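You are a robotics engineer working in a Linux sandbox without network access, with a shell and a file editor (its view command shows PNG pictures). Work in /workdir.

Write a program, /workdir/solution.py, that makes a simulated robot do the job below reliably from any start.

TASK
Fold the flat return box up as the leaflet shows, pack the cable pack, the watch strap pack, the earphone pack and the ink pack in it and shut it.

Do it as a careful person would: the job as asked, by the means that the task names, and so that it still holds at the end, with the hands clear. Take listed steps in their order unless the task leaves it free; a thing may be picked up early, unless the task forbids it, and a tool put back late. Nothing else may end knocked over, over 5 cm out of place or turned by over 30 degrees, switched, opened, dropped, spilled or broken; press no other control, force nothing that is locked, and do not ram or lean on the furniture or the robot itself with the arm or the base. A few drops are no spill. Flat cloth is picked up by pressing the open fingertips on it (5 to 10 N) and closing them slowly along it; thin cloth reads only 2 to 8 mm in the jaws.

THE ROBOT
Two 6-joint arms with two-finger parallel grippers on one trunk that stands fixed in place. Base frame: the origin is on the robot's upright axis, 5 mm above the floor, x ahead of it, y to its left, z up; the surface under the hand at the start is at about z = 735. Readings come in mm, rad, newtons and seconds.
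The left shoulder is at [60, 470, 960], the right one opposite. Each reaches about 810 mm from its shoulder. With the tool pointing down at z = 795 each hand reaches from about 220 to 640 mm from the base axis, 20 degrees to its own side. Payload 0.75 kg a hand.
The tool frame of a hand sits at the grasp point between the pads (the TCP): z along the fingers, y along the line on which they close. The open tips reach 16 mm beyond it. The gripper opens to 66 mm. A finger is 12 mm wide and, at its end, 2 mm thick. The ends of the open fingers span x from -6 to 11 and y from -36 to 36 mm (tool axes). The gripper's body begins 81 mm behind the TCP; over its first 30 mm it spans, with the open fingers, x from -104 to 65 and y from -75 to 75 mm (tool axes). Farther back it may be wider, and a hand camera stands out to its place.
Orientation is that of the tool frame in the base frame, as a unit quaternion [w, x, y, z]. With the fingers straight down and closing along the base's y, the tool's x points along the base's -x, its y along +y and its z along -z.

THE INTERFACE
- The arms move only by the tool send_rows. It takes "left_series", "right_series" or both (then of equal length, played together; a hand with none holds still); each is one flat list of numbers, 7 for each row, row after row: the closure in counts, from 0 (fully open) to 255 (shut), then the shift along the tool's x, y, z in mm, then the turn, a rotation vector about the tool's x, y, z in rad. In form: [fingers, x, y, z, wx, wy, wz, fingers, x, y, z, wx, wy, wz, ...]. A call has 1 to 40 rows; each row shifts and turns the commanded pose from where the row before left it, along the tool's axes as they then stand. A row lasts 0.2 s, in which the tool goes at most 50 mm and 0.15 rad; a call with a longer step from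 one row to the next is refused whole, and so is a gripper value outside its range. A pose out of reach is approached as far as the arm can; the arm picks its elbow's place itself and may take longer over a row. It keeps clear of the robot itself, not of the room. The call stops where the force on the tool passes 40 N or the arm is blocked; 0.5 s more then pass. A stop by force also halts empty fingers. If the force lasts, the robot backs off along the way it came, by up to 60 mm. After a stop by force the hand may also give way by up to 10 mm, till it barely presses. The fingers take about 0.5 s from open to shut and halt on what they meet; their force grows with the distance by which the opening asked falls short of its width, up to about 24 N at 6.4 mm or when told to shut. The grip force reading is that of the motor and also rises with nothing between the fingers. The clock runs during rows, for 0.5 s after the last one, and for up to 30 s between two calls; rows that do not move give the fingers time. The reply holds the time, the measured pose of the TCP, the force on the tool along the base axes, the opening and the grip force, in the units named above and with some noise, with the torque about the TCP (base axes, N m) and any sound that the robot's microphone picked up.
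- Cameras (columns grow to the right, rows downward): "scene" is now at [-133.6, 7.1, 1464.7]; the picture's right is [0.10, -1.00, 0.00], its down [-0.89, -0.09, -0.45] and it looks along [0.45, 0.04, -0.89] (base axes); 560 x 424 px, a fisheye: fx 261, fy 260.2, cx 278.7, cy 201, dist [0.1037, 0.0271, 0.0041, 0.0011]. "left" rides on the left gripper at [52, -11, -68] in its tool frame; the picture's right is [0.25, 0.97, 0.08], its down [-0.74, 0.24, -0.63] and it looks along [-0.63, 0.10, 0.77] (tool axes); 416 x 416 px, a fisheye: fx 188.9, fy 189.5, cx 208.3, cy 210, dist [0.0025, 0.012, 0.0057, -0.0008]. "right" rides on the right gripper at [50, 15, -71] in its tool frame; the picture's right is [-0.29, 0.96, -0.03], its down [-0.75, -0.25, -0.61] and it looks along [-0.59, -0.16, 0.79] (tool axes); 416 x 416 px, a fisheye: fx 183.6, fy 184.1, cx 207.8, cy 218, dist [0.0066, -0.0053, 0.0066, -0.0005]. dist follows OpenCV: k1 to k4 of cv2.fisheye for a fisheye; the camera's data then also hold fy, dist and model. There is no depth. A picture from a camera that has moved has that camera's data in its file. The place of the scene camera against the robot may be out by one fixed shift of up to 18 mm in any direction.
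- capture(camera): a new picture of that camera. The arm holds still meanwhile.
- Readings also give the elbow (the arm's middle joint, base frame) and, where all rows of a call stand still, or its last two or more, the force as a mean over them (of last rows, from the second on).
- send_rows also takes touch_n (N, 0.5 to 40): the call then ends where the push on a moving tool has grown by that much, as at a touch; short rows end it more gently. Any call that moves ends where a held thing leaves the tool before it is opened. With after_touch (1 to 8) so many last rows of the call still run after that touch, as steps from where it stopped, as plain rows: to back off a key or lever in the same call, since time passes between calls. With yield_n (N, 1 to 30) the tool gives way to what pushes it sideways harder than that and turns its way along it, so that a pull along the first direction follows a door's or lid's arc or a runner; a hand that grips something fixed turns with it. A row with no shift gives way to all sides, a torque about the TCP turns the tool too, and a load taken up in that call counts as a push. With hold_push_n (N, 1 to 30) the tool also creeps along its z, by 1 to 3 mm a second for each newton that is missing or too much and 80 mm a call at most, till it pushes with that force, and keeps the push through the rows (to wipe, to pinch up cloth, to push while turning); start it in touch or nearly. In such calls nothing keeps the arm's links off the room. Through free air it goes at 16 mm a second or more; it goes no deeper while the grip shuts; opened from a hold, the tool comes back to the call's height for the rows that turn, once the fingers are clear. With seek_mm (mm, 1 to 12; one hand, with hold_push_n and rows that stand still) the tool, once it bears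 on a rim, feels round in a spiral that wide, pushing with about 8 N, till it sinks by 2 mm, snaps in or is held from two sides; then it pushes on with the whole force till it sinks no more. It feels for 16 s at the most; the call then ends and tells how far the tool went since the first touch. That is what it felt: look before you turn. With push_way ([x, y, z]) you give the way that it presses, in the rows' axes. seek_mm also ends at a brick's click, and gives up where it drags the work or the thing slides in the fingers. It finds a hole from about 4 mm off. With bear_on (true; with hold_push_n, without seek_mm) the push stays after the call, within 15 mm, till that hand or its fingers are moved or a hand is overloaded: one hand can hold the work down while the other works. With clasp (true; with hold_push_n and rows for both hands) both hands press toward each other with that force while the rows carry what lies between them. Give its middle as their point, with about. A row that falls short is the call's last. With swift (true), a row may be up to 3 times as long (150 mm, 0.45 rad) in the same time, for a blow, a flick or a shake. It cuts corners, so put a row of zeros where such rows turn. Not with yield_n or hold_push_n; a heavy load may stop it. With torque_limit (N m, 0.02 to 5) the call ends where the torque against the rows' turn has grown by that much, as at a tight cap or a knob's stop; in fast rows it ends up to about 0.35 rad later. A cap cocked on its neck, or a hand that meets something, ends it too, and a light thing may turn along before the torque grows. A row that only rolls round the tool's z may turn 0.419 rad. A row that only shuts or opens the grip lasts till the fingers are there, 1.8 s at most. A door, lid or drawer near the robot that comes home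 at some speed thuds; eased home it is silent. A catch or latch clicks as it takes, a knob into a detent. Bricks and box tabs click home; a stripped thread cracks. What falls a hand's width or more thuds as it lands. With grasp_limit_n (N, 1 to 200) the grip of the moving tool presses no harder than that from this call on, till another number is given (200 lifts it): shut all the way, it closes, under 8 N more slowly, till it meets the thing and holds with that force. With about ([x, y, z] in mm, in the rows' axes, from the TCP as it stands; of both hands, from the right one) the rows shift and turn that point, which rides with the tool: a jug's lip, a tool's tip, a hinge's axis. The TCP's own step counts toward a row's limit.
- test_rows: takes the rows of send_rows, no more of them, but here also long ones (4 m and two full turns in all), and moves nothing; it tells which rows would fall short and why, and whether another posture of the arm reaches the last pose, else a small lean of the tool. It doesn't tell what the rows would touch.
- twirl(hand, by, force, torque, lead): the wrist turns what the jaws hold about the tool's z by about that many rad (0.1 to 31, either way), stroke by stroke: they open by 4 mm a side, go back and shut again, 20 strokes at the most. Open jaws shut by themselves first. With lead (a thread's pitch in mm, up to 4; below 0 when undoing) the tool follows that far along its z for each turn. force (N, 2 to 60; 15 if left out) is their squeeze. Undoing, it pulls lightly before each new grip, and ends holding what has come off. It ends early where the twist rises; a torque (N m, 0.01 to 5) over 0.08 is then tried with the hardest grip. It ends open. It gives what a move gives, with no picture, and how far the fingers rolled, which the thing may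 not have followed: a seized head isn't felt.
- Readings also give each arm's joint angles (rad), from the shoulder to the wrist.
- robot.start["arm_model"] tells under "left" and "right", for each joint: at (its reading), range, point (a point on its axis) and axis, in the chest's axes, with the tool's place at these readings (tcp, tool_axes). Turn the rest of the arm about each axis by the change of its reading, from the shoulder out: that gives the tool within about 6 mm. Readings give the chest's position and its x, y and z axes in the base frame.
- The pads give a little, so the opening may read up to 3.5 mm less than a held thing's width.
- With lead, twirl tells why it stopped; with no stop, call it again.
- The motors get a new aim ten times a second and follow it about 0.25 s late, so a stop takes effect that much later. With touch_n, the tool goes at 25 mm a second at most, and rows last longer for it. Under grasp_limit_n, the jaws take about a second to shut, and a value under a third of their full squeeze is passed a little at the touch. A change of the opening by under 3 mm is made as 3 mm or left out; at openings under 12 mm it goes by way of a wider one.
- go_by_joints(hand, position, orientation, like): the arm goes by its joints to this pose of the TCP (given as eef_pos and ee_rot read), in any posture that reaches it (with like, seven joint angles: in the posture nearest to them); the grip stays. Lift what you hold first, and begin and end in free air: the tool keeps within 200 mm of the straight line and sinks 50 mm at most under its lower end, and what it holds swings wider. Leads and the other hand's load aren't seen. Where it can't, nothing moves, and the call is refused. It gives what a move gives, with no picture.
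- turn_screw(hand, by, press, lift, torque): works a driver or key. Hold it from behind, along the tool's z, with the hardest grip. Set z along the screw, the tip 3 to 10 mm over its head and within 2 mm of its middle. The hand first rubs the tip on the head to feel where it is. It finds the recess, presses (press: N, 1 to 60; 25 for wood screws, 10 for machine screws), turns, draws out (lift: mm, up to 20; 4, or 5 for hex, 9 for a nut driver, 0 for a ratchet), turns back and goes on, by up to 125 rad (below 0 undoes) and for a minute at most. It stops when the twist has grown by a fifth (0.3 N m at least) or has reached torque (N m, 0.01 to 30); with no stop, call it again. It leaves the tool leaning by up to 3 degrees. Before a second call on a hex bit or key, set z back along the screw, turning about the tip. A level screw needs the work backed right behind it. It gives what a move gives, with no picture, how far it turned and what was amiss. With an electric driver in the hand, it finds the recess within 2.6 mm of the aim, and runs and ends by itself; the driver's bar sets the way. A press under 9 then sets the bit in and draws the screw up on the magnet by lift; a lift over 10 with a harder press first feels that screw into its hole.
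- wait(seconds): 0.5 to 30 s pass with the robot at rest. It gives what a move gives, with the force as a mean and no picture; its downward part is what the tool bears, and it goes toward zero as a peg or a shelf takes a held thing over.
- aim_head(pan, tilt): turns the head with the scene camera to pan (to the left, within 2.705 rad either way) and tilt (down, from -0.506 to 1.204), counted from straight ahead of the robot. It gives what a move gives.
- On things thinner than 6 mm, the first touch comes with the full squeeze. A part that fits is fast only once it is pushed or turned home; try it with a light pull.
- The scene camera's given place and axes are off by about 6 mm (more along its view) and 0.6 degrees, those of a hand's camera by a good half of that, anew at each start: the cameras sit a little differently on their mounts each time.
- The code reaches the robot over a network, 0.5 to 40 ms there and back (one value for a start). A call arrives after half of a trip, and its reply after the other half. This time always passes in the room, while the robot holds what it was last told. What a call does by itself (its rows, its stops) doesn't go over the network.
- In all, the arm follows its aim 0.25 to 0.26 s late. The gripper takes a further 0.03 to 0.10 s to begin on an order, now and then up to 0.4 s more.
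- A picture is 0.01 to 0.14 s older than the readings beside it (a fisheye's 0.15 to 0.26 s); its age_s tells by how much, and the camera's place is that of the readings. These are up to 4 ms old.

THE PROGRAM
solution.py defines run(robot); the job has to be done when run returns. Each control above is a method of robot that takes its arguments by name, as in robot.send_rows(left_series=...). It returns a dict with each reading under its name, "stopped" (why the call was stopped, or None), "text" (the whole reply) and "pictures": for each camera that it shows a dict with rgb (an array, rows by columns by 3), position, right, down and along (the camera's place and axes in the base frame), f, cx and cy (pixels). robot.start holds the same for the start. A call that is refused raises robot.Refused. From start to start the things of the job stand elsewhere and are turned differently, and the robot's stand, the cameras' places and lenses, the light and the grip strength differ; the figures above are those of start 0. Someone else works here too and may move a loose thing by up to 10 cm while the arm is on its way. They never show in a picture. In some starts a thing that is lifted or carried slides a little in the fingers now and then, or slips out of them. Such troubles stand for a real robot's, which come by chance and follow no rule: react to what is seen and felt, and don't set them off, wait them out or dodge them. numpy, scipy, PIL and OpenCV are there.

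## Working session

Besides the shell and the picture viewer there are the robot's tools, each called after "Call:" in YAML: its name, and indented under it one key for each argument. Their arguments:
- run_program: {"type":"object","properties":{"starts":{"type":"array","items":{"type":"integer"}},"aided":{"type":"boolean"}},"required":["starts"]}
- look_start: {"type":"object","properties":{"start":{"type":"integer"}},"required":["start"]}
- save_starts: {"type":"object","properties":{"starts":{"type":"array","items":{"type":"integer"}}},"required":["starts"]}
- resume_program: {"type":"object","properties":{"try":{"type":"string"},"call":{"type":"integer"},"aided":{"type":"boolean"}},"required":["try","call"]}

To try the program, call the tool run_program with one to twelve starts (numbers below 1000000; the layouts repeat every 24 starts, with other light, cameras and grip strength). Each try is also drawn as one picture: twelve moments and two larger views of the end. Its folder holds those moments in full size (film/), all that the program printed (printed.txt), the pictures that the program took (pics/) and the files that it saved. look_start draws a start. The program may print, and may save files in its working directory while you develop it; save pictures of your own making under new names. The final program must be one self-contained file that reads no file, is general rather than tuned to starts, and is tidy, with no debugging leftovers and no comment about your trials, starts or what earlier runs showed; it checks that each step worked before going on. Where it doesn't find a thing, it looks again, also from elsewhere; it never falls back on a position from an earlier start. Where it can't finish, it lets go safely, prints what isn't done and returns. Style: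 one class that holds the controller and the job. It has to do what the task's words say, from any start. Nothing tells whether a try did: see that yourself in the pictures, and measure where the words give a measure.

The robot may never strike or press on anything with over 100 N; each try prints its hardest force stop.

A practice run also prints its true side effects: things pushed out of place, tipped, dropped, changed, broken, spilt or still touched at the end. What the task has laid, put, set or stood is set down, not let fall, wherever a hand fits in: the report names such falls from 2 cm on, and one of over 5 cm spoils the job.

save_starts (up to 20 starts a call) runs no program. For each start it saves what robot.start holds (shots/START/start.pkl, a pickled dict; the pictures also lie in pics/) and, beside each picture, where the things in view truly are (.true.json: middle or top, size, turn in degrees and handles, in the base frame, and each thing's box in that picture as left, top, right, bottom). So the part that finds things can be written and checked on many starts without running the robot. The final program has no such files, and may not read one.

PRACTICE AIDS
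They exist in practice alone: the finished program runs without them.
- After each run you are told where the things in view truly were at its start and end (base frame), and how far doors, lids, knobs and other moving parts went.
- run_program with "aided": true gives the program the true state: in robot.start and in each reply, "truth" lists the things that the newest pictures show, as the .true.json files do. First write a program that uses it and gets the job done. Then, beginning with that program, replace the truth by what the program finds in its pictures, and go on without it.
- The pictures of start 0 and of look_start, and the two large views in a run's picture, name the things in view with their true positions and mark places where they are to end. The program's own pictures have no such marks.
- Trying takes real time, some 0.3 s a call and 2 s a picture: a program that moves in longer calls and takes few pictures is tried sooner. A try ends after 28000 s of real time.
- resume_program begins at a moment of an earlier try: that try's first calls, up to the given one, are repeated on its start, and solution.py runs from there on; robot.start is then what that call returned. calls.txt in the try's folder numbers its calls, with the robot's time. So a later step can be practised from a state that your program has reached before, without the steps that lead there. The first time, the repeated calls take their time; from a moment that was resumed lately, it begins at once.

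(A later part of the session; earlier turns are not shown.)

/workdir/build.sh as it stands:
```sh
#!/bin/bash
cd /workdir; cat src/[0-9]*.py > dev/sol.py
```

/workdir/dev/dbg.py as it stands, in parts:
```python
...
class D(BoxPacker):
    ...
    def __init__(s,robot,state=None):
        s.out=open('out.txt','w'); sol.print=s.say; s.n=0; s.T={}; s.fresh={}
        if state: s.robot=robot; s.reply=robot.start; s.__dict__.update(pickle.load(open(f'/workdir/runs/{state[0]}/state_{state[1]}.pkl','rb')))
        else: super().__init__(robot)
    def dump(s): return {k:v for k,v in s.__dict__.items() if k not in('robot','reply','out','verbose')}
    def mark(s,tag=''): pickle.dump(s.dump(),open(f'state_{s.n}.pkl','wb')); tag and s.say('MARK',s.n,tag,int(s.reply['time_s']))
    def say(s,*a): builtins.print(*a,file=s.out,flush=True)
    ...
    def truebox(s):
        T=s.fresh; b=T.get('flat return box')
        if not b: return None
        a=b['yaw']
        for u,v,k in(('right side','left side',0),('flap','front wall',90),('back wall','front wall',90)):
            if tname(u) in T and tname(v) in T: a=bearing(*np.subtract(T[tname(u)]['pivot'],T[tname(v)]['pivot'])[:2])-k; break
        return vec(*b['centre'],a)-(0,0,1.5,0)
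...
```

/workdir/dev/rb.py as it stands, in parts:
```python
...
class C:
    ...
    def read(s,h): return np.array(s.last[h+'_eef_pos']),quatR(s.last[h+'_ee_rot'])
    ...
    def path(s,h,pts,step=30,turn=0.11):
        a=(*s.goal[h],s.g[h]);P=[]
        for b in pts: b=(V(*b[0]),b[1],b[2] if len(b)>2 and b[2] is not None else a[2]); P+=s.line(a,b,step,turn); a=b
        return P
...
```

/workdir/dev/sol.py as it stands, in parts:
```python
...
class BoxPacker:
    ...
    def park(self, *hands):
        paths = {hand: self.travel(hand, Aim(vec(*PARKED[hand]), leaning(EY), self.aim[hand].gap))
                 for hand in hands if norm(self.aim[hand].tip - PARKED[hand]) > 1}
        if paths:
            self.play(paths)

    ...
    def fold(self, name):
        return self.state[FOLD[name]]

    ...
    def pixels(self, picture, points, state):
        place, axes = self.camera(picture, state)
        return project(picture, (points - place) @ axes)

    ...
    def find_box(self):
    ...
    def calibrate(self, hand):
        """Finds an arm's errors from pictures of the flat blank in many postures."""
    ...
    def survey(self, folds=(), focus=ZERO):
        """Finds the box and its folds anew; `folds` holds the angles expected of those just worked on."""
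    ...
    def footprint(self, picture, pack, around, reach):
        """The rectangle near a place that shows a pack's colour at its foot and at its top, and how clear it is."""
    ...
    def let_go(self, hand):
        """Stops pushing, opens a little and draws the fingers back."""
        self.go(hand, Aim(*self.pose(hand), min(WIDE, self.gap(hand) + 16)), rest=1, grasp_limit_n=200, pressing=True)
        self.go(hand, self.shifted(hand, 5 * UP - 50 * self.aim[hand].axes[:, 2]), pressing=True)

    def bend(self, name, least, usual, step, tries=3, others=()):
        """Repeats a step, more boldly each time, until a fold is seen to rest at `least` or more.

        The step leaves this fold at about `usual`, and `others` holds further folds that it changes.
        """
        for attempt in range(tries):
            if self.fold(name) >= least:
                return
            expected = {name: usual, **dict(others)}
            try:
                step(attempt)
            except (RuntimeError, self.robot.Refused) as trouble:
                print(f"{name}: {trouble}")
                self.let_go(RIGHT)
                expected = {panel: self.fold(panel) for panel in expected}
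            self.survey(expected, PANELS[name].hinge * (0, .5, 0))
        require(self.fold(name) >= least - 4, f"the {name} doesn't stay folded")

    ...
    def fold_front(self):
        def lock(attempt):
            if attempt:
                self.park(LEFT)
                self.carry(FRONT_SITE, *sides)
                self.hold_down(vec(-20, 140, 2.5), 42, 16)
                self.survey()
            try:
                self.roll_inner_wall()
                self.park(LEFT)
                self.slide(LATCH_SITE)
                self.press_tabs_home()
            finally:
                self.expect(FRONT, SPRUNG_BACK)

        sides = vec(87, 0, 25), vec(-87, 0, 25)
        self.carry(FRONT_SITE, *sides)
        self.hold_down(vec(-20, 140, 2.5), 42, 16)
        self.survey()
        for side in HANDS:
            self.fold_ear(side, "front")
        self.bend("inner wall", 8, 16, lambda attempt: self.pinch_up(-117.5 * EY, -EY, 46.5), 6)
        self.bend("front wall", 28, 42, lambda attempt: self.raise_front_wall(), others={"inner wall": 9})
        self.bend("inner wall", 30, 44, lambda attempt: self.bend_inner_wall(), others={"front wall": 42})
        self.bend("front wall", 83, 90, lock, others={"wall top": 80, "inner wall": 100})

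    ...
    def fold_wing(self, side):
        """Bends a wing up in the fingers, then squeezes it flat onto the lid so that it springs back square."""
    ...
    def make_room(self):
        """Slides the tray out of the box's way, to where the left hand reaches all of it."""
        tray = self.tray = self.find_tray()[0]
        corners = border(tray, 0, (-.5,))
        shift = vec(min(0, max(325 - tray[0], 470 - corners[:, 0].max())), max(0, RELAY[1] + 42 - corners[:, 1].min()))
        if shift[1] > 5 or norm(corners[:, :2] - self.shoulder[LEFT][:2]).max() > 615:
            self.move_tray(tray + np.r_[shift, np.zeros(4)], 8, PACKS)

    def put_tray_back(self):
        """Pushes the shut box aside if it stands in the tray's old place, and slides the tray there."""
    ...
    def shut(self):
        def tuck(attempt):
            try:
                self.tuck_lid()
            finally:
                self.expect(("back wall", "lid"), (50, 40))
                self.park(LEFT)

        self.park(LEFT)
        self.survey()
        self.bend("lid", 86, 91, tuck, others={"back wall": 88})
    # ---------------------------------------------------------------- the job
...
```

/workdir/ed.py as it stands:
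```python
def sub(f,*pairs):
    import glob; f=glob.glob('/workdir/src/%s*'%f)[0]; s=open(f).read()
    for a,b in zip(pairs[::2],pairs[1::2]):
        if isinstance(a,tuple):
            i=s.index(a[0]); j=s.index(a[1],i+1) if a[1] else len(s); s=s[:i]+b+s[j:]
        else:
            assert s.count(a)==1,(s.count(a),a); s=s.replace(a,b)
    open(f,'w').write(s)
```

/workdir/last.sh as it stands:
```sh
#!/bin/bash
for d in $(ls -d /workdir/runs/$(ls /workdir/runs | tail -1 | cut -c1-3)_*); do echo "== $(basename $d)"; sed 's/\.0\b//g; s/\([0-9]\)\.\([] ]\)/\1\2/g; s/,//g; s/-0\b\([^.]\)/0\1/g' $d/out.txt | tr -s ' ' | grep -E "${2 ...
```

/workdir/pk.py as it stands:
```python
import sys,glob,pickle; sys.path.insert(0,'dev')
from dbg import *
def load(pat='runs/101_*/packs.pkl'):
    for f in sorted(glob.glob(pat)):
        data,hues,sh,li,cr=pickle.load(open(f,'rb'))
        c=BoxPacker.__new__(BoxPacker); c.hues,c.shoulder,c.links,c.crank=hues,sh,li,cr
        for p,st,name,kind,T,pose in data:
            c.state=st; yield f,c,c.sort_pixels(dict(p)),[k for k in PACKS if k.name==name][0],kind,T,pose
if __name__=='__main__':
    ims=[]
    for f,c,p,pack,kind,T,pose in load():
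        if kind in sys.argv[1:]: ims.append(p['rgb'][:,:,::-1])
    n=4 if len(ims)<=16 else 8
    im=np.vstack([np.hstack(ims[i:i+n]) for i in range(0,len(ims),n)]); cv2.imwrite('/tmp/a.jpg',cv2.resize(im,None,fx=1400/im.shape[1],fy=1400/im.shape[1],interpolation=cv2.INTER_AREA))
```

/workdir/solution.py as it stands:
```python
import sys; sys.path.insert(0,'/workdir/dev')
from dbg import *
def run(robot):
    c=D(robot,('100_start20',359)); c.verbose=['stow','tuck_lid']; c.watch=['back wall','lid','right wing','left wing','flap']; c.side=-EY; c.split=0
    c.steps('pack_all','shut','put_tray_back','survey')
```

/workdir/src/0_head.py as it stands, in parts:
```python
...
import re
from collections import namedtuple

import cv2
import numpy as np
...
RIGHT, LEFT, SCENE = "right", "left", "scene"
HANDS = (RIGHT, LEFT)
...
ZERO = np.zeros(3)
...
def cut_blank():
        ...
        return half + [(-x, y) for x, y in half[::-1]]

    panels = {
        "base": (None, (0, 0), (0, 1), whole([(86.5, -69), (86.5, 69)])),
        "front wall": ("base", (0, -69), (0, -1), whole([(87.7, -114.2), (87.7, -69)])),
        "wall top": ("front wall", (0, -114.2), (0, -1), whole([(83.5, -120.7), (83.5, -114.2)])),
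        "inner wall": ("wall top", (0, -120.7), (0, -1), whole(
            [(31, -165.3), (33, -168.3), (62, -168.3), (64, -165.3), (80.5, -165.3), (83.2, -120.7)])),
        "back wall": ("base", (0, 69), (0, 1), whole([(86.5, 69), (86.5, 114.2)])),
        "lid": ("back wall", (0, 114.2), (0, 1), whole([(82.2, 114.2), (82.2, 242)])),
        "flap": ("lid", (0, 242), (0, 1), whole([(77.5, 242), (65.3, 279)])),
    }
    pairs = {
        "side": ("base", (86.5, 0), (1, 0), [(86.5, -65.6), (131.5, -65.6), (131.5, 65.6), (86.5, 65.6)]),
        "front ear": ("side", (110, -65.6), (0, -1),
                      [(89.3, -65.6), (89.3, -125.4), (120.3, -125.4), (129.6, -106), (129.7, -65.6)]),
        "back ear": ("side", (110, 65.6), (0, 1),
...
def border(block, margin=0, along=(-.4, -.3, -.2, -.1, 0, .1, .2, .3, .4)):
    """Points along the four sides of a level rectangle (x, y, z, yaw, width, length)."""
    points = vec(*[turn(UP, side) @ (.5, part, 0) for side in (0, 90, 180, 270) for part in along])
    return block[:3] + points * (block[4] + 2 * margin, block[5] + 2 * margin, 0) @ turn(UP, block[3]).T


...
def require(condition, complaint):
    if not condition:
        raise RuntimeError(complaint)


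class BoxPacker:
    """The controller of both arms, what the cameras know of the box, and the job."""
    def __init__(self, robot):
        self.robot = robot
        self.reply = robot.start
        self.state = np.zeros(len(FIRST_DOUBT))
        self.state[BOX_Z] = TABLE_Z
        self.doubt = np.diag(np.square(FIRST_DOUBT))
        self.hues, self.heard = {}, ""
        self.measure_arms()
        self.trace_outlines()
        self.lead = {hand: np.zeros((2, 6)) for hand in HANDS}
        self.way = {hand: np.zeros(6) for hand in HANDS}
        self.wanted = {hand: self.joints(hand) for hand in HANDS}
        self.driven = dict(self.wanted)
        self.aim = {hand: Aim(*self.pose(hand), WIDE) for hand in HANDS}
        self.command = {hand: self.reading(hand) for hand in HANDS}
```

View /workdir/runs/102_start20/film.png

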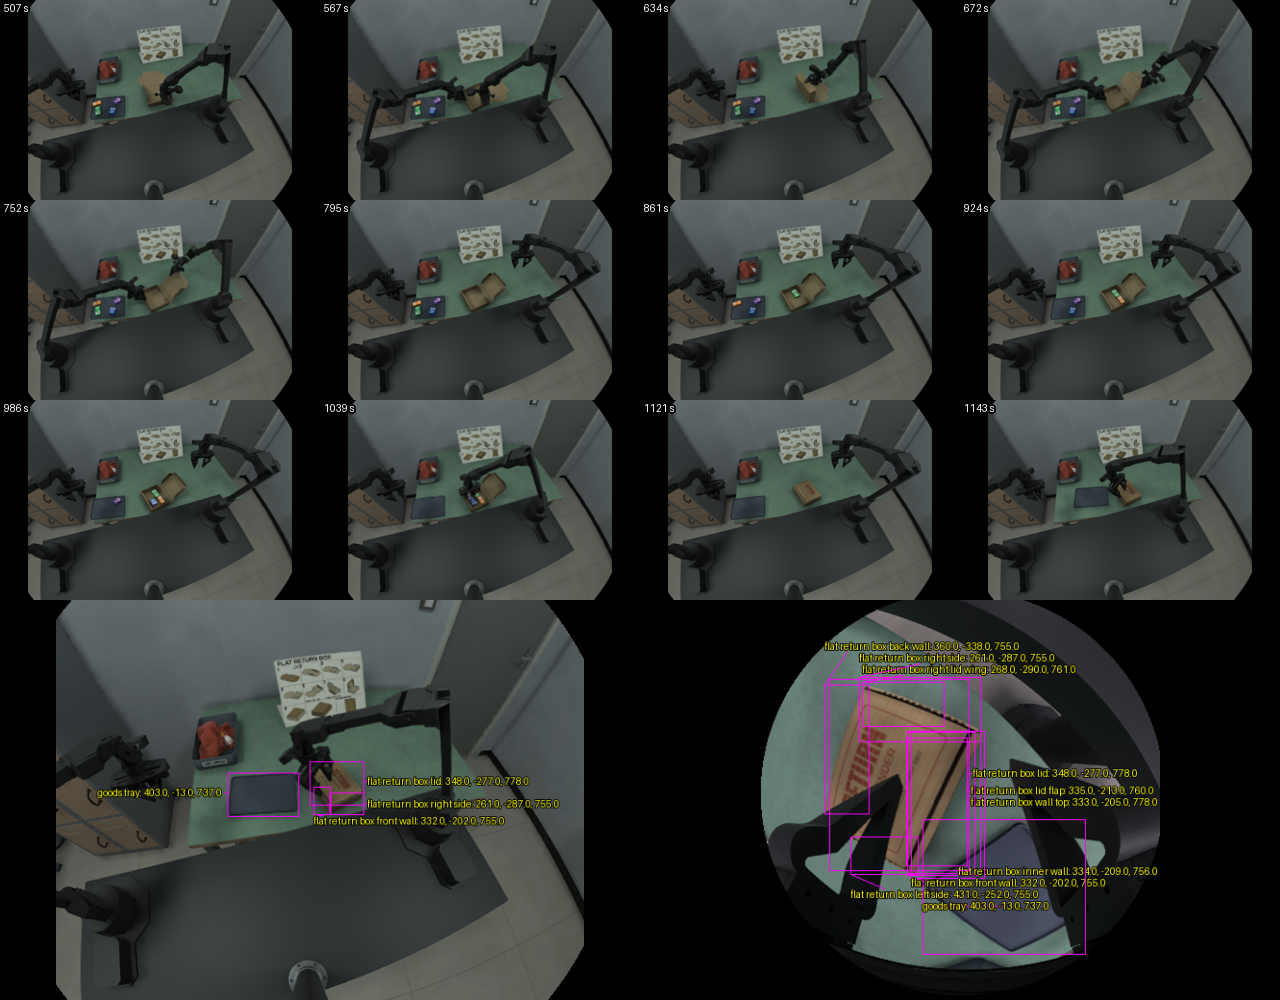

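```bash
cd /workdir && ./last.sh 200 | head -12; cat runs/102_start20/printed.txt | tail -5
```

```text
== 102_start20
 361 cable s [347 248 89 41 69] q0.24 e 2 4 a-1 s2 -2
363 800s [ 326 -170 -169] e -1 1 0 181/0 wt=81(86)
 364 park r [ 39.1 263.7 231.6] e [ 0 -1 2] g 66 0 F [-3 -1 1] bw38 lid0 rw96 lw92 flap70
 365 hover l [-107.2 -437.7 66.5] e [1 1 3] g 66 0 F [0 1 2] bw38 lid0 rw96 lw92 flap70
 368 cable l [341 249 90 39 69] q0.76 e -4 4 a0 s0 -2
 369 transfer l [ -99.6 -433.5 32.3] e [1 1 0] g 53 0 F [0 0 1] bw38 lid0 rw96 lw92 flap70
 372 transfer l [-102.4 -433 9.7] e [-2 1 2] g 53 0 F [0 2 2] bw38 lid0 rw96 lw92 flap70
 373 transfer l [-100.5 -425.9 9.4] e [-1 1 1] g 37.7 8 F [1 0 3] bw38 lid0 rw96 lw92 flap70
 374 transfer l [ 21.8 -166.9 12.9] e [-2 -1 1] g 37.7 9 F [0 1 1] bw? lid0 rw96 lw? flap70
 377 transfer l [ 21.4 -162.4 7.1] e [-2 4 3] g 37.7 8 F [ 1 -4 3] bw? lid? rw96 lw? flap70
 378 transfer l [ 24.2 -161.2 7 ] e [-2 5 3] g 44.5 0 F [0 0 2] bw? lid? rw96 lw? flap70
```

```bash
cd /workdir && cat > src/5_job.py <<'E'

    # ---------------------------------------------------------------- the job

    def prepare(self):
        self.find_box()
        for hand in HANDS:
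            self.calibrate(hand)
        self.make_room()
        self.park(LEFT)
        self.survey()

    def finish(self):
        self.put_tray_back()
        self.survey({"back wall": 88, "lid": 91})
        self.park(*HANDS)
        require(self.fold("lid") > 80, "the lid has come open")

    def withdraw(self):
        for hand in HANDS:
            with suppress(*self.troubles):
                self.let_go(hand)
        with suppress(*self.troubles):
            if self.tray is not None:
                self.put_tray_back()
        with suppress(*self.troubles):
            self.park(*HANDS)

    def work(self):
        """Takes the steps in the leaflet's order; if one fails for good, tells which are left."""
        steps = [("finding the box", self.prepare), ("folding the sides", self.fold_sides),
                 ("folding the front", self.fold_front), ("folding the back and the lid", self.fold_back),
                 ("packing", self.pack_all), ("shutting the lid", self.shut), ("tidying up", self.finish)]
        for index, (_, step) in enumerate(steps):
            try:
                step()
            except self.troubles as trouble:
                self.withdraw()
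                print(f"Stopped because {trouble}. Not done:", ", ".join(name for name, _ in steps[index:]))
                return
        print("The box is folded, packed and shut.")


def run(robot):
    BoxPacker(robot).work()
E
sed -i 's/except (RuntimeError, self.robot.Refused) as/except self.troubles as/' src/*.py
python - <<'E'
from ed import sub
sub(0,'from collections import namedtuple\n','from collections import namedtuple\nfrom contextlib import suppress\n',
'''        self.hues, self.heard = {}, ""\n''','''        self.troubles = RuntimeError, robot.Refused
        self.hues, self.heard, self.tray = {}, "", None\n''')
sub(3,'"wall top": 80, "inner wall": 100','"wall top": 85, "inner wall": 95')
sub(4,'"lid", 86, 91, tuck, others={"back wall": 88}','"lid", 82, 91, tuck, others={"back wall": 88, "flap": 88}')
s=open('dev/dbg.py').read()
s=s.replace("        else: super().__init__(robot)\n","        else: super().__init__(robot)\n        s.troubles=RuntimeError,robot.Refused; s.split=0; s.watch=(); s.side=ZERO\n").replace("'out','verbose')","'out','verbose','troubles')")
open('dev/dbg.py','w').write(s)
E
sed -i -e :a -e '/^\n*$/{$d;N;ba' -e '}' src/0_head.py
./build.sh; cat > full.py <<'E'
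import sys; sys.path.insert(0,'/workdir/dev')
from dbg import *
def run(robot):
    D(robot).steps('prepare','fold_sides','fold_front','fold_back','pack_all','shut','finish')
E
cp full.py solution.py; wc dev/sol.py
```

```text
 1420  9037 75262 dev/sol.py
```

Call:
run_program:
  starts: [25,28,31]
  aided: true

```text
start 25: the program ran to its end; ended at 1394 s after 667 calls; force stops 1, the hardest at 40 N; side effects: goods tray was pushed out of place; picture: runs/103_start25/film.png
truly, at the start (base frame, mm): flat return box middle [343.0, -191.0, 744.0], turned -106.0 degrees; cable pack middle [370.0, 57.0, 756.0], turned -146.0 degrees; flat return box inside top [345.0, -192.0, 745.0], turned -106.0 degrees; watch strap pack middle [375.0, 141.0, 756.0], turned -53.0 degrees; earphone pack middle [481.0, 36.0, 756.0], turned -149.0 degrees; ink pack middle [484.0, 135.0, 756.0], turned -168.0 degrees; goods tray middle [422.0, 88.0, 748.0], turned 82.0 degrees; flat return box left side middle [373.0, -86.0, 744.0], turned to 0.0 degrees (shut 90.0, open 0.0); flat return box left front ear middle [282.0, -61.0, 744.0], turned to -0.0 degrees (shut 90.0, open 0.0); flat return box front wall middle [255.0, -166.0, 744.0], turned to -0.0 degrees (shut 90.0, open 0.0); flat return box wall top middle [230.0, -159.0, 744.0], turned to -0.0 degrees (shut 90.0, open 0.0); flat return box inner wall middle [205.0, -153.0, 744.0], turned to -0.0 degrees (shut 90.0, open 0.0); flat return box left back ear middle [460.0, -111.0, 744.0], turned to 0.0 degrees (shut 90.0, open 0.0); flat return box back wall middle [431.0, -216.0, 744.0], turned to -0.0 degrees (shut 90.0, open 0.0); flat return box right side middle [314.0, -296.0, 744.0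], turned to 0.0 degrees (shut 90.0, open 0.0); flat return box right front ear middle [223.0, -271.0, 744.0], turned to -0.0 degrees (shut 90.0, open 0.0)
truly, at the end (base frame, mm): flat return box middle [305.0, -166.0, 744.0], turned -174.0 degrees; cable pack middle [344.0, -191.0, 755.0], turned 96.0 degrees; flat return box inside top [305.0, -168.0, 745.0], turned -174.0 degrees; watch strap pack middle [267.0, -199.0, 755.0], turned 96.0 degrees; earphone pack middle [275.0, -150.0, 755.0], turned 96.0 degrees; ink pack middle [330.0, -141.0, 755.0], turned 96.0 degrees; flat return box right back ear middle [251.0, -241.0, 767.0], turned to 84.5 degrees (shut 90.0, open 0.0); flat return box right side middle [219.0, -176.0, 767.0], turned to 88.9 degrees (shut 90.0, open 0.0); flat return box back wall middle [314.0, -253.0, 758.0], turned to 39.2 degrees (shut 90.0, open 0.0); flat return box wall top middle [298.0, -101.0, 790.0], turned to 80.3 degrees (shut 90.0, open 0.0); flat return box left back ear middle [373.0, -225.0, 767.0], turned to 89.4 degrees (shut 90.0, open 0.0); flat return box right front ear middle [240.0, -107.0, 767.0], turned to 89.6 degrees (shut 90.0, open 0.0); flat return box inner wall middle [298.0, -105.0, 768.0], turned to 98.7 degrees (shut 90.0, open 0.0); flat return box right lid wing middle [242.0, -344.0, 792.0], turned to 93.5 degrees (shut 90.0, open 0.0); flat return box front wall middle [298.0, -97.0, 767.0], turned to 89.4 degrees (shut 90.0, open 0.0); flat return box lid middle [323.0, -334.0, 775.0], turned to -37.1 degrees (shut 90.0, open 0.0)
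truly, parts that move: flat return box left side turns from 90 (shut) to 0 (open) degrees: 0 at the start, 0 to 143.5 on the way, 89.1 at the end; flat return box left front ear turns from 90 (shut) to 0 (open) degrees: -0 at the start, -16.1 to 152 on the way, 89.6 at the end; flat return box front wall turns from 90 (shut) to 0 (open) degrees: -0 at the start, -0 to 90.7 on the way, 89.4 at the end; flat return box wall top turns from 90 (shut) to 0 (open) degrees: -0 at the start, -1 to 87 on the way, 80.3 at the end; flat return box inner wall turns from 90 (shut) to 0 (open) degrees: -0 at the start, -0.1 to 125.4 on the way, 98.7 at the end; flat return box left back ear turns from 90 (shut) to 0 (open) degrees: 0 at the start, -16.5 to 153.2 on the way, 89.4 at the end; flat return box back wall turns from 90 (shut) to 0 (open) degrees: -0 at the start, -2.2 to 81.9 on the way, 39.2 at the end; flat return box right side turns from 90 (shut) to 0 (open) degrees: 0 at the start, 0 to 144.8 on the way, 88.9 at the end

start 28: the program ran to its end; ended at 938 s after 441 calls; force stops 0; side effects: none; picture: runs/103_start28/film.png
truly, at the start (base frame, mm): flat return box middle [315.0, -120.0, 736.0], turned -89.0 degrees; cable pack middle [302.0, 94.0, 747.0], turned -144.0 degrees; flat return box inside top [317.0, -120.0, 737.0], turned -89.0 degrees; watch strap pack middle [304.0, 173.0, 747.0], turned -143.0 degrees; earphone pack middle [401.0, 97.0, 748.0], turned 105.0 degrees; ink pack middle [412.0, 186.0, 748.0], turned 105.0 degrees; goods tray middle [359.0, 134.0, 740.0], turned 91.0 degrees; flat return box back wall middle [407.0, -118.0, 736.0], turned to -0.0 degrees (shut 90.0, open 0.0); flat return box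 right side middle [317.0, -229.0, 736.0], turned to 0.0 degrees (shut 90.0, open 0.0); flat return box front wall middle [223.0, -121.0, 736.0], turned to -0.0 degrees (shut 90.0, open 0.0); flat return box left side middle [314.0, -11.0, 736.0], turned to 0.0 degrees (shut 90.0, open 0.0); flat return box wall top middle [198.0, -122.0, 736.0], turned to -0.0 degrees (shut 90.0, open 0.0); flat return box right back ear middle [408.0, -227.0, 736.0], turned to 0.0 degrees (shut 90.0, open 0.0); flat return box right front ear middle [223.0, -230.0, 736.0], turned to -0.0 degrees (shut 90.0, open 0.0); flat return box left back ear middle [405.0, -10.0, 736.0], turned to 0.0 degrees (shut 90.0, open 0.0); flat return box inner wall middle [172.0, -122.0, 736.0], turned to 0.0 degrees (shut 90.0, open 0.0)
truly, at the end (base frame, mm): flat return box middle [319.0, -166.0, 736.0], turned -167.0 degrees; cable pack middle [362.0, -187.0, 746.0], turned 103.0 degrees; flat return box inside top [320.0, -168.0, 737.0], turned -167.0 degrees; watch strap pack middle [290.0, -207.0, 746.0], turned 103.0 degrees; earphone pack middle [210.0, -54.0, 744.0], turned 1.0 degrees; ink pack middle [412.0, 186.0, 748.0], turned 105.0 degrees; flat return box wall top middle [305.0, -102.0, 782.0], turned to 79.4 degrees (shut 90.0, open 0.0); flat return box right front ear middle [248.0, -114.0, 759.0], turned to 89.6 degrees (shut 90.0, open 0.0); flat return box front wall middle [304.0, -98.0, 759.0], turned to 89.5 degrees (shut 90.0, open 0.0); flat return box inner wall middle [306.0, -105.0, 760.0], turned to 99.5 degrees (shut 90.0, open 0.0); flat return box right side middle [235.0, -185.0, 759.0], turned to 89.6 degrees (shut 90.0, open 0.0); flat return box left side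 middle [404.0, -147.0, 759.0], turned to 89.1 degrees (shut 90.0, open 0.0); flat return box right back ear middle [274.0, -246.0, 758.0], turned to 85.1 degrees (shut 90.0, open 0.0); goods tray middle [359.0, 134.0, 740.0], turned 91.0 degrees; flat return box back wall middle [338.0, -251.0, 750.0], turned to 38.0 degrees (shut 90.0, open 0.0); flat return box left back ear middle [394.0, -218.0, 759.0], turned to 86.1 degrees (shut 90.0, open 0.0)
truly, parts that move: flat return box back wall turns from 90 (shut) to 0 (open) degrees: -0 at the start, -0.9 to 80.3 on the way, 38 at the end; flat return box right side turns from 90 (shut) to 0 (open) degrees: 0 at the start, 0 to 147.5 on the way, 89.6 at the end; flat return box front wall turns from 90 (shut) to 0 (open) degrees: -0 at the start, -0.1 to 90.7 on the way, 89.5 at the end; flat return box left side turns from 90 (shut) to 0 (open) degrees: 0 at the start, 0 to 144 on the way, 89.1 at the end; flat return box wall top turns from 90 (shut) to 0 (open) degrees: -0 at the start, -0 to 86.9 on the way, 79.4 at the end; flat return box right back ear turns from 90 (shut) to 0 (open) degrees: 0 at the start, -27.7 to 152.7 on the way, 85.1 at the end; flat return box right front ear turns from 90 (shut) to 0 (open) degrees: -0 at the start, -27.2 to 153.5 on the way, 89.6 at the end; flat return box left back ear turns from 90 (shut) to 0 (open) degrees: 0 at the start, -17.9 to 153.9 on the way, 86.1 at the end

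start 31: the program ran to its end; ended at 1148 s after 539 calls; force stops 0; side effects: none; picture: runs/103_start31/film.png
truly, at the start (base frame, mm): flat return box middle [479.0, -287.0, 745.0], turned 165.0 degrees; cable pack middle [437.0, 9.0, 757.0], turned -157.0 degrees; flat return box inside top [479.0, -289.0, 747.0], turned 165.0 degrees; watch strap pack middle [438.0, 94.0, 757.0], turned -55.0 degrees; earphone pack middle [544.0, 22.0, 758.0], turned 133.0 degrees; ink pack middle [533.0, 102.0, 758.0], turned 10.0 degrees; flat return box right front ear middle [398.0, -168.0, 745.0], turned to -0.0 degrees (shut 90.0, open 0.0); flat return box right side middle [374.0, -259.0, 745.0], turned to 0.0 degrees (shut 90.0, open 0.0); goods tray middle [484.0, 44.0, 750.0], turned 95.0 degrees; flat return box front wall middle [502.0, -198.0, 745.0], turned to -0.0 degrees (shut 90.0, open 0.0); flat return box wall top middle [509.0, -173.0, 745.0], turned to -0.0 degrees (shut 90.0, open 0.0); flat return box right back ear middle [351.0, -348.0, 745.0], turned to 0.0 degrees (shut 90.0, open 0.0); flat return box inner wall middle [515.0, -148.0, 745.0], turned to 0.0 degrees (shut 90.0, open 0.0); flat return box back wall middle [456.0, -376.0, 745.0], turned to -0.0 degrees (shut 90.0, open 0.0); flat return box right lid wing middle [338.0, -437.0, 745.0], turned to 0.0 degrees (shut 90.0, open 0.0); flat return box left front ear middle [609.0, -223.0, 745.0], turned to -0.0 degrees (shut 90.0, open 0.0)
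truly, at the end (base frame, mm): flat return box middle [328.0, -160.0, 745.0], turned -166.0 degrees; cable pack middle [372.0, -179.0, 756.0], turned 105.0 degrees; flat return box inside top [329.0, -162.0, 747.0], turned -166.0 degrees; watch strap pack middle [300.0, -203.0, 756.0], turned 104.0 degrees; ink pack middle [348.0, -133.0, 757.0], turned -76.0 degrees; flat return box right back ear middle [285.0, -239.0, 768.0], turned to 89.3 degrees (shut 90.0, open 0.0); flat return box back wall middle [345.0, -228.0, 768.0], turned to 87.0 degrees (shut 90.0, open 0.0); flat return box left back ear middle [404.0, -209.0, 768.0], turned to 89.3 degrees (shut 90.0, open 0.0); flat return box lid middle [330.0, -167.0, 793.0], turned to 90.9 degrees (shut 90.0, open 0.0); flat return box right lid wing middle [251.0, -184.0, 776.0], turned to 93.7 degrees (shut 90.0, open 0.0); flat return box right side middle [244.0, -181.0, 768.0], turned to 89.3 degrees (shut 90.0, open 0.0); goods tray middle [475.0, 39.0, 750.0], turned 94.0 degrees; flat return box left lid wing middle [407.0, -145.0, 776.0], turned to 95.9 degrees (shut 90.0, open 0.0); flat return box left side middle [413.0, -139.0, 768.0], turned to 89.3 degrees (shut 90.0, open 0.0); flat return box wall top middle [312.0, -96.0, 791.0], turned to 79.2 degrees (shut 90.0, open 0.0); flat return box lid flap middle [314.0, -104.0, 777.0], turned to 88.3 degrees (shut 90.0, open 0.0)
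truly, parts that move: flat return box right front ear turns from 90 (shut) to 0 (open) degrees: -0 at the start, -29.4 to 154.3 on the way, 89.6 at the end; flat return box right side turns from 90 (shut) to 0 (open) degrees: 0 at the start, 0 to 146.9 on the way, 89.3 at the end; flat return box front wall turns from 90 (shut) to 0 (open) degrees: -0 at the start, -0.1 to 90.7 on the way, 89.5 at the end; flat return box wall top turns from 90 (shut) to 0 (open) degrees: -0 at the start, -0 to 84.2 on the way, 79.2 at the end; flat return box right back ear turns from 90 (shut) to 0 (open) degrees: 0 at the start, -29.3 to 151.7 on the way, 89.3 at the end; flat return box inner wall turns from 90 (shut) to 0 (open) degrees: 0 at the start, 0 to 123.3 on the way, 99.7 at the end; flat return box back wall turns from 90 (shut) to 0 (open) degrees: -0 at the start, -0.8 to 90.6 on the way, 87 at the end; flat return box right lid wing turns from 90 (shut) to 0 (open) degrees: 0 at the start, 0 to 172 on the way, 93.7 at the end
```

```bash
cd /workdir; ./last.sh 100 '^[^ ]|BAD|q0|force|block|heard'
```

```text
== 103_start25
58 92s [ 344 -189 -106] e 0 0 0 150/0
MARK 58 prepare 92
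68 115s [ 348 -180 -106] e 1 0 0 163/1 rs=22(21)
74 129s [ 350 -175 -106] e 0 1 0 172/1 rs=39(39)
80 145s [ 352 -173 -106] e 1 0 0 161/0 rs=69(69)
88 172s [ 353 -171 -106] e 1 0 0 169/0 rs=86(86) rfe=-8(-7) rbe=-6(-8)
95 186s [ 333 -300 -90] e 0 0 0 169/0
left side: it slipped from the fingers
106 211s [ 332 -308 -87] e 0 0 1 144/3 ls=2(1)
117 235s [ 333 -316 -86] e 0 -1 0 162/2 ls=20(20)
 >> 120 crimp stopped in row 18 (right hand): the force on the tool passed its limit at 40 N (the readings are from after the stop)
left side: a hand ran into something
124 250s [ 335 -330 -84] e 1 0 0 145/3 ls=32(33)
131 264s [ 335 -336 -84] e 0 1 0 144/1 ls=38(37)
138 280s [ 338 -341 -84] e 2 0 0 161/1 ls=68(68)
145 306s [ 338 -345 -84] e 1 0 0 152/2 ls=86(86) lfe=-4(-4) lbe=-10(-5)
MARK 145 fold_sides 306
152 320s [ 365 -306 9] e 0 2 0 180/1
159 336s [ 364 -307 9] e -1 0 0 167/0
171 364s [ 362 -307 8] e -1 1 0 155/0 rfe=87
183 392s [ 362 -307 8] e -1 1 0 130/0 lfe=86(89)
194 417s [ 362 -306 8] e -1 1 0 108/0 iw=15 lfe=85(89)
204 439s [ 363 -308 8] e -1 -1 0 154/0 fw=37 iw=15(14)
215 461s [ 362 -308 8] e -1 -1 0 186/0 fw=34 iw=44(41)
230 496s [ 337 -213 -95] e -2 1 0 275/0 lfe=85(90)
 >> 239 press_tabs_home heard: click click
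247 525s [ 337 -210 -95] e -1 1 0 159/0 fw=89(89) wt=84(86) iw=95(94)
MARK 247 fold_front 525
255 543s [ 325 -165 -166] e -2 0 0 141/0
262 560s [ 327 -164 -166] e -1 1 0 174/0
273 592s [ 327 -164 -165] e -1 2 0 133/1 rbe=89(89)
284 623s [ 328 -164 -165] e 0 1 0 134/1 lbe=87(90)
295 657s [ 322 -164 -165] e -3 0 0 151/0 bw=38(37)
302 671s [ 324 -164 -165] e -1 0 0 183/0
314 699s [ 324 -165 -165] e -1 -1 0 163/0 rbe=94(89) rw=66(65)
325 725s [ 328 -160 -162] e -1 0 0 207/0 rbe=94(89) rw=95(94)
337 754s [ 327 -161 -162] e -1 -1 0 186/0 rbe=96(89) lw=67
346 776s [ 316 -162 -169] e -2 -1 0 204/0 rbe=96(89) lw=67
353 800s [ 304 -164 -178] e -1 -1 0 199/13 rbe=96(89) lw=68
363 830s [ 306 -160 -176] e -1 -1 0 137/23 lid=-1(-39) rbe=96(90) lw=119
flap: the card isn't in the fingers
372 847s [ 307 -161 -175] e 0 0 1 142/12 lid=-1(-39) flap=29 rbe=96(90) rw=98(94)
flap: the card isn't in the fingers
381 860s [ 307 -161 -175] e 0 -1 1 119/17 lid=-1(-39) flap=45 rbe=96(90) rw=98(94)
flap: the card isn't in the fingers
 BAD 389 survey 89/29
 BAD 391 survey 142/274
 BAD 393 survey 110/29
 BAD 395 survey 206/65
397 887s [ 306 -161 -175] e -1 -1 0 181/6 flap=69 rbe=111(90) lbe=96(90)
MARK 398 fold_back 893
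 BAD 402 survey 135/42
404 904s [ 306 -161 -176] e -2 1 0 278/82 flap=69(-55) rbe=109(90) lbe=98(90)
439 954s cable [-37 27] [34 61]
 BAD 443 survey 139/40
 BAD 445 survey 168/169
447 971s [ 307 -162 -175] e -2 0 0 175/39 wt=67(80) rbe=108(90) lbe=99(90)
497 1063s watch [43 32] [34 73]
 BAD 502 survey 140/43
 BAD 504 survey 164/169
506 1085s [ 304 -165 -174] e -2 -1 0 177/40 wt=65(80) rbe=108(84) lbe=96(90)
541 1141s earph [ 28 -20] [42 49]
 BAD 546 survey 141/40
 BAD 548 survey 183/165
550 1164s [ 305 -165 -174] e -1 -1 0 176/40 wt=64(80) rbe=108(84) lbe=95(90)
584 1214s ink p [-30 -26] [38 50]
MARK 584 pack_all 1214
586 1217s [ 303 -164 -175] e -3 0 0 162/28 wt=60(80) rbe=108(84) lbe=95(90)
614 1276s [ 305 -164 -174] e -2 0 1 175/0 wt=62(80) bw=40(39) lid=-38(-37) flap=142 rbe=92(84) lbe=95(90)
641 1335s [ 304 -162 -174] e -2 0 0 154/12 wt=63(80) bw=39(39) lid=-36(-37) flap=88 rbe=89(84) lbe=93(89)
667 1393s [ 305 -164 -174] e -1 0 0 173/0 wt=64(80) bw=39(39) lid=-37(-37) flap=143
FAIL 667 RuntimeError("the lid doesn't stay folded") [('steps' 72) ('shut' 1376) ('bend' 869) ('require' 253)]
== 103_start28
51 81s [ 320 -117 -89] e 0 0 0 160/2
MARK 51 prepare 81
60 105s [ 321 -108 -89] e 0 1 0 154/0 rs=21(21)
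68 120s [ 322 -108 -89] e -1 1 0 152/0 rs=42(45)
75 136s [ 323 -106 -89] e 0 1 0 148/0 rs=70(70)
81 162s [ 322 -104 -89] e -1 1 0 175/0 rs=88(88) rfe=-12(-11) rbe=-12(-12)
87 175s [ 332 -297 -90] e 2 0 0 174/4
98 199s [ 333 -308 -88] e 2 -2 0 181/3 ls=19(20)
104 213s [ 332 -312 -87] e 2 -1 0 169/1 ls=39(41)
111 229s [ 334 -318 -87] e 3 -2 0 170/6 ls=68(69)
118 256s [ 334 -320 -87] e 2 -1 0 169/0 ls=86(86) lfe=-5(-6) lbe=-10(-6)
MARK 118 fold_sides 256
125 270s [ 365 -303 9] e 2 0 0 193/0
132 285s [ 365 -303 9] e 1 2 0 175/1
144 313s [ 363 -304 9] e -1 -1 0 139/0 rfe=86
155 342s [ 365 -303 8] e 0 0 0 133/0 lfe=88(89)
166 366s [ 366 -303 8] e 2 0 0 113/1 iw=14 lfe=82(89)
176 389s [ 365 -305 9] e 2 -2 0 166/0 fw=38 iw=16(10) lfe=83(89)
188 410s [ 365 -306 9] e 1 -3 0 176/0 fw=38 wt=-1(6) iw=44(36) lfe=83(89)
203 445s [ 338 -217 -95] e -1 -2 0 272/0 lfe=84(90)
 >> 213 press_tabs_home heard: click click
222 476s [ 340 -214 -95] e 3 1 0 155/0 fw=87(89) wt=84(86) iw=95(93)
MARK 222 fold_front 476
231 499s [ 322 -167 -168] e -3 0 0 154/0
238 512s [ 325 -167 -168] e 1 1 0 106/1
249 541s [ 324 -166 -168] e 0 0 0 129/0 rbe=89(89)
261 572s [ 325 -166 -167] e 0 0 0 134/2 lbe=91(90)
270 606s [ 323 -167 -167] e -2 -1 0 130/0 wt=84(79) iw=95(100) bw=37(37)
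277 620s [ 323 -168 -167] e -1 -2 0 188/0 wt=84(79) iw=95(100)
288 648s [ 323 -168 -167] e -1 -2 1 216/0 iw=95(100) rw=66(65)
296 671s [ 330 -165 -163] e 0 -2 0 196/1 iw=95(100) rw=94(93)
308 701s [ 330 -166 -163] e 0 -3 0 174/2 iw=95(100) lw=65
318 724s [ 324 -165 -167] e -1 -2 0 178/0 iw=95(100) lw=91
330 749s [ 322 -165 -167] e -2 -1 0 191/0 iw=95(100) flap=70(70)
MARK 331 fold_back 755
 333 cable s [305 98 38 38 68] q0.05 e -3 2 a2 s0 -1
335 762s [ 324 -165 -167] e -1 -2 1 196/0
 371 cable r [ 365 -184 103 37 65] q0.17 e -3 0 a0 s-1 -4
371 817s cable [-35 28] [37 65]
375 826s [ 324 -165 -166] e -1 -2 1 206/0 rbe=82(88)
 407 watch r [ 294 -204 105 32 68] q0.16 e -1 0 a2 s0 -2
407 878s watch [38 31] [32 68]
411 888s [ 324 -165 -166] e -1 -2 1 211/0 rbe=79(85)
earphone pack: the right hand fell short of its aim
FAIL 441 RuntimeError('the right hand fell short of its aim') [('let_go' 850) ('go' 443) ('play' 37) ('play' 439) ('require' 253)]
== 103_start31
53 90s [ 480 -288 -195] e 0 0 0 199/0
MARK 53 prepare 90
64 116s [ 483 -288 -194] e 1 -1 0 200/0 rs=19(20)
72 131s [ 499 -292 -195] e 0 -1 0 202/1 rs=27(27)
79 145s [ 500 -292 -195] e -1 0 0 204/1 rs=39(40)
86 162s [ 503 -292 -195] e 0 0 0 204/0 rs=68(68)
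94 189s [ 506 -292 -195] e 0 0 0 220/0 rs=88(88) rfe=-14(-13) rbe=-14(-13)
102 209s [ 332 -299 -90] e -1 0 0 143/11
113 233s [ 334 -308 -89] e 0 -1 0 140/11 ls=21(20)
118 246s [ 333 -314 -88] e -1 0 0 135/8 ls=38(37)
125 261s [ 333 -319 -88] e -2 -1 0 144/8 ls=67(66)
131 287s [ 332 -322 -88] e -2 0 0 129/9 ls=85(84) lfe=0(0) lbe=-10(0)
MARK 131 fold_sides 287
139 304s [ 363 -301 9] e 0 1 0 160/8 lbe=-10(0)
146 319s [ 363 -300 9] e 0 1 0 141/0
158 348s [ 362 -300 9] e -2 1 0 112/0 rfe=87
170 377s [ 362 -300 9] e -1 1 0 114/0 lfe=87(90)
181 401s [ 363 -299 9] e -1 2 0 99/0 iw=15 lfe=82(90)
191 424s [ 363 -302 9] e 0 -1 0 164/0 fw=39 iw=14(12) lfe=82(90)
202 446s [ 363 -302 10] e -1 -2 0 146/0 fw=36 wt=-1(4) iw=45(39) lfe=83(90)
215 479s [ 343 -201 -95] e -1 2 0 307/0 lfe=84(90)
 >> 224 press_tabs_home heard: click click
232 508s [ 341 -200 -95] e -1 1 0 160/0 fw=90(89) wt=84(84) iw=95(95)
MARK 232 fold_front 508
240 528s [ 327 -166 -168] e -1 0 0 140/2
247 542s [ 329 -165 -168] e 1 1 0 93/2
257 570s [ 329 -164 -167] e -1 0 0 112/1 rbe=89(89)
269 603s [ 329 -164 -167] e -1 0 0 113/1 lbe=88(90)
280 639s [ 326 -162 -167] e -2 0 0 116/7 wt=84(78) iw=95(101) bw=37(37)
286 651s [ 326 -162 -167] e -1 0 0 142/1 wt=84(78) iw=95(101)
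298 680s [ 328 -162 -167] e -1 -1 0 141/1 wt=83(78) iw=95(101) rw=66(66)
307 704s [ 333 -160 -163] e 0 0 0 155/3 wt=83(79) iw=95(100) rw=95(94)
319 735s [ 333 -160 -163] e -1 -1 0 169/6 wt=83(79) iw=95(100) lw=67
328 757s [ 330 -161 -165] e -1 -1 0 140/0 iw=95(100) lw=98
339 783s [ 326 -161 -164] e -4 -1 1 179/1 iw=95(100) flap=72(70) rbe=84(88)
MARK 340 fold_back 789
344 796s [ 330 -162 -165] e -1 -2 0 201/5 iw=95(100) rbe=81(88)
378 851s cable [-37 27] [38 69]
382 860s [ 330 -163 -165] e -1 -2 1 207/5 iw=95(100) rbe=78(88)
414 913s watch [36 31] [30 66]
418 922s [ 329 -163 -165] e -1 -2 0 193/11 iw=96(100) rbe=76(85)
454 980s earph [ 24 -24] [42 46]
458 990s [ 329 -163 -165] e -1 -2 0 191/9 iw=96(100) rbe=75(85)
491 1043s ink p [-29 -23] [40 51]
MARK 491 pack_all 1043
493 1046s [ 328 -162 -165] e -2 -1 0 116/14 iw=96(100) rbe=73(85)
520 1105s [ 328 -158 -166] e -1 0 0 115/0 iw=96(100) bw=87(87) lid=82(91) flap=88(88) rbe=79(89)
MARK 520 shut 1105
538 1143s [ 330 -162 -166] e 93/2 iw=96(100) bw=87(87) lid=90(91) rbe=80(89)
MARK 539 finish 1147
```

```bash
cd /workdir && tail -8 runs/103_start28/out.txt | cut -c1-260; cat > kk.py <<'E'
import sys; sys.path.insert(0,'/workdir')
from pk import *
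ims=[]
for a in sys.argv[1:]:
  for f,c,p,pack,kind,T,(around,reach) in load(a):
    b,q=c.footprint(p,pack,around,reach); t=T.get(pack.name)
    print(f[5:-4],pack.name[:5],kind,b[[0,1,3,4,5]].round(),'q%.2f'%q,t and (np.round(t['centre']),t['yaw'],t['size']))
    im=p['rgb'][:,:,::-1].copy()
    for px in c.pixels(p,border(b)+19*UP,c.state): cv2.circle(im,tuple(np.int32(px+.5)),1,(0,0,255),-1)
    ims.append(cv2.resize(im,(330,330),interpolation=cv2.INTER_AREA))
n=4; ims+=[ims[0]*0]*(-len(ims)%n); cv2.imwrite('/tmp/a.jpg',np.vstack([np.hstack(ims[i:i+n]) for i in range(0,len(ims),n)]))
E
python kk.py 'runs/103_start28/k04[1-4]*' 'runs/103_start28/k0371*' 'runs/103_start28/k0407*' 'runs/103_start25/k04[4-9]*'
```

```text
407 878s watch [38. 31.] [32. 68.]
411 888s [ 324. -165. -166.] e -1 -2 1 211/0 rbe=79(85)
  >> 436 hover right hand out of reach, approached as far as the arm can: row 6 (row 6: the arm would meet the robot's body; short by 9.0 mm and 
  >> 437 hover right hand out of reach, approached as far as the arm can: row 1 (row 1: the arm would meet the robot's body; short by 5.0 mm and 
  >> 438 hover right hand out of reach, approached as far as the arm can: row 1 (row 1: the arm would meet the robot's body; short by 4.0 mm and 
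  >> 440 transfer right hand out of reach, approached as far as the arm can: row 2 (row 2: the arm would meet the robot's body; short by 44.0 mm and
earphone pack: the right hand fell short of its aim
FAIL 441 RuntimeError('the right hand fell short of its aim') [('let_go', 850), ('go', 443), ('play', 37), ('play', 439), ('require', 253)]
103_start28/k0415 earph left [405.  99. 105.  47.  56.] q0.35 (array([401.,  97., 748.]), 105.0, [45.0, 54.0, 20.0])
103_start28/k0419 earph left [405. 100. 105.  46.  55.] q0.41 (array([401.,  97., 748.]), 105.0, [45.0, 54.0, 20.0])
103_start28/k0435 earph right [214. -53.   2.  46.  54.] q0.43 (array([210., -54., 744.]), 1.0, [45.0, 54.0, 20.0])
103_start28/k0439 earph right [213. -53.   2.  45.  52.] q0.26 (array([210., -54., 744.]), 1.0, [45.0, 54.0, 20.0])
103_start28/k0371 cable right [ 365. -184.  103.   37.   65.] q0.17 (array([ 362., -187.,  746.]), 103.0, [38.0, 69.0, 17.0])
103_start28/k0407 watch right [ 294. -204.  105.   32.   68.] q0.16 (array([ 290., -207.,  746.]), 103.0, [32.0, 70.0, 18.0])
103_start25/k0441 watch scene [292. 186. 129.  36.  77.] q0.21 (array([291., 183., 756.]), -52.0, [34.0, 75.0, 18.0])
103_start25/k0452 watch left [291. 186. 128.  35.  77.] q0.32 (array([291., 183., 756.]), -52.0, [34.0, 75.0, 18.0])
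103_start25/k0468 watch right [285. -13.  -2.  34.  71.] q0.38 (array([288., -14., 752.]), 179.0, [34.0, 75.0, 18.0])
103_start25/k0482 watch right [ 277. -191.   94.   34.   73.] q0.66 (array([ 276., -194.,  755.]), 94.0, [34.0, 75.0, 18.0])
103_start25/k0497 watch right [ 267. -198.   96.   34.   73.] q0.67 (array([ 267., -198.,  755.]), 96.0, [34.0, 75.0, 18.0])
```

View /tmp/a.jpg

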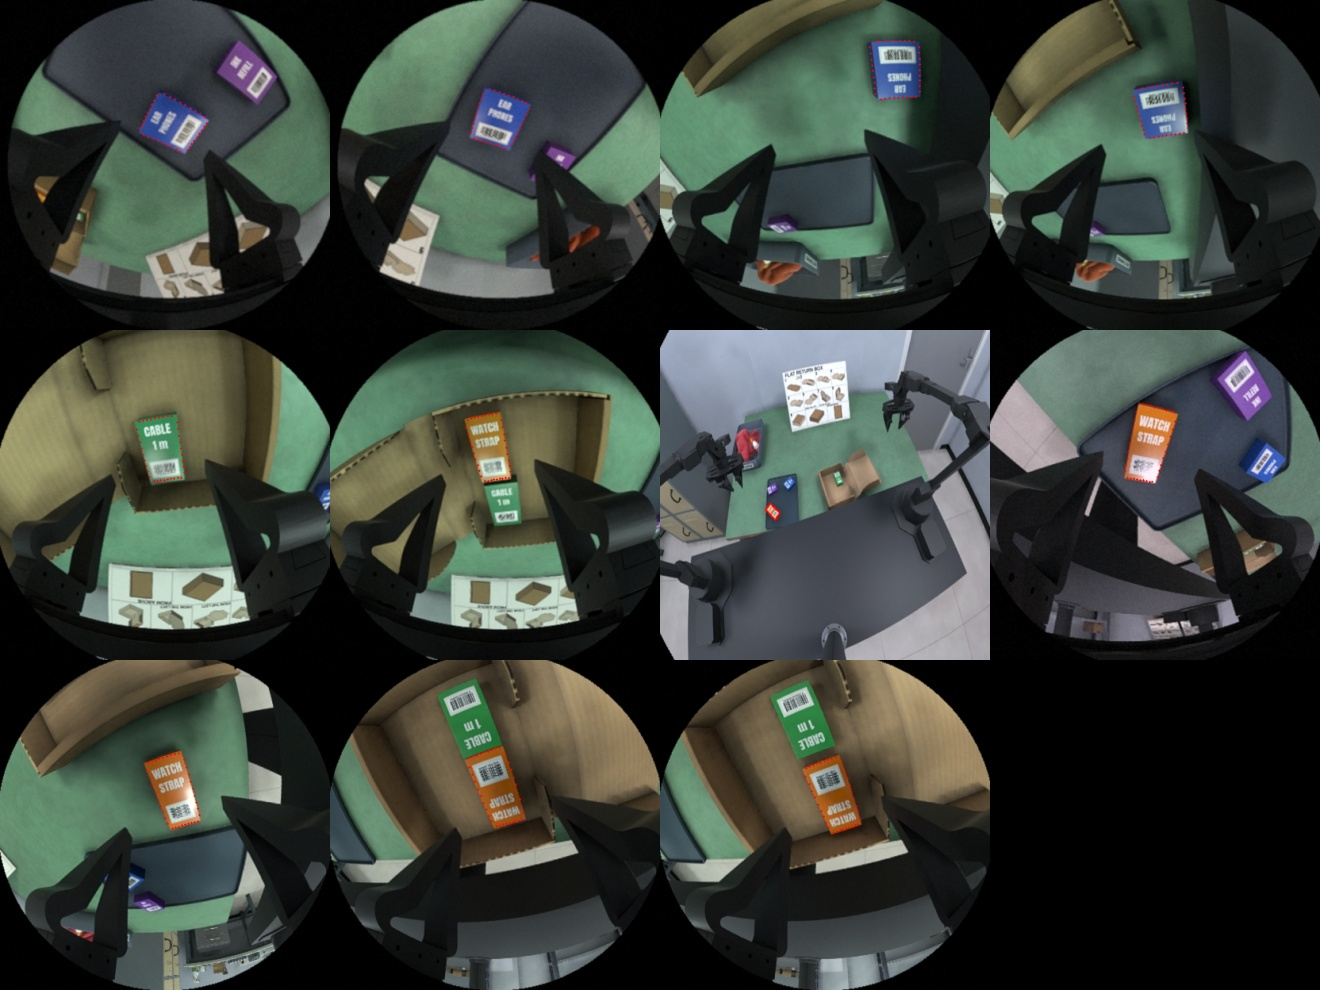

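```bash
cd /workdir && grep -E "^ *(436|440|441)\b" runs/103_start28/calls.txt | cut -c1-300; grep -h "out of reach" runs/*/printed.txt runs/*/out.txt | awk '{print length($0), $0}' | sort -rn | head -2 | cut -c1-900; cat > solution.py <<'E'
import sys; sys.path.insert(0,'/workdir/dev')
from dbg import *
def run(robot):
    c=D(robot,('103_start25',337)); c.verbose=['squeeze']; c.watch=['back wall','lid','left wing']; c.split=2
    tr=c.tr; c.tr=lambda n:tr(n)+' '+str(c.truebox()[[0,1,3]] if c.truebox() is not None else '')
    c.steps(lambda:c.bend.__func__(c,'left wing',0,0,None),lambda:(setattr(c,'bend',lambda *a,**k:BoxPacker.bend(c,*a,tries=1)),c.fold_wing(LEFT)))
E
sed -i "s/'out','verbose','troubles')/'out','verbose','troubles','tr','bend')/" dev/dbg.py
```

```text
436 933.9 s send_rows
440 936.7 s send_rows
441 938.4 s send_rows
1271 AssertionError: ('left', array([  1.54,  -1.  , -39.31]), array([ 1.14,  0.67,  1.68, -0.47, -0.02,  2.07]), array([1.14, 0.58, 1.68, 0.1 , 0.08, 1.5 ]), array([1.13, 0.56, 1.67, 0.1 , 0.08, 1.5 ]), array([309.38, -68.81, 863.  ]), "time_s: 691.4\nleft_eef_pos: [305.7, -66.7, 808.2]\nleft_ee_rot: [0.075, -0.21, 0.895, -0.385]\nleft_contact_force: [1.6, -3.6, -3.6]\nleft_wrist_torque: [-0.08, -0.01, -0.03]\nleft_finger_gap: 0.0\nleft_finger_force: 26.0\nleft_joint angles: [1.138, 0.672, 0.0, 1.681, -0.471, -0.021, 2.072]\nleft_elbow: [158.0, 258.1, 1158.1]\nleft hand out of reach, approached as far as the arm can: row 3 (row 3: the arm can't take that pose from this posture; short by 13.0 mm and 0.017 rad)\nright_eef_pos: [351.0, -316.2, 929.6]\nright_ee_rot: [0.0, -0.107, 0.979, -0.175]\nright_contact_force: [-1.0, -0.3, -2.1]\nright_wrist_torque: [0.07, -0.07, 0.07]\nright_finger_g
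157    >> left hand out of reach, approached as far as the arm can: row 3 (row 3: the arm can't take that pose from this posture; short by 13.0 mm and 0.017 rad)
```

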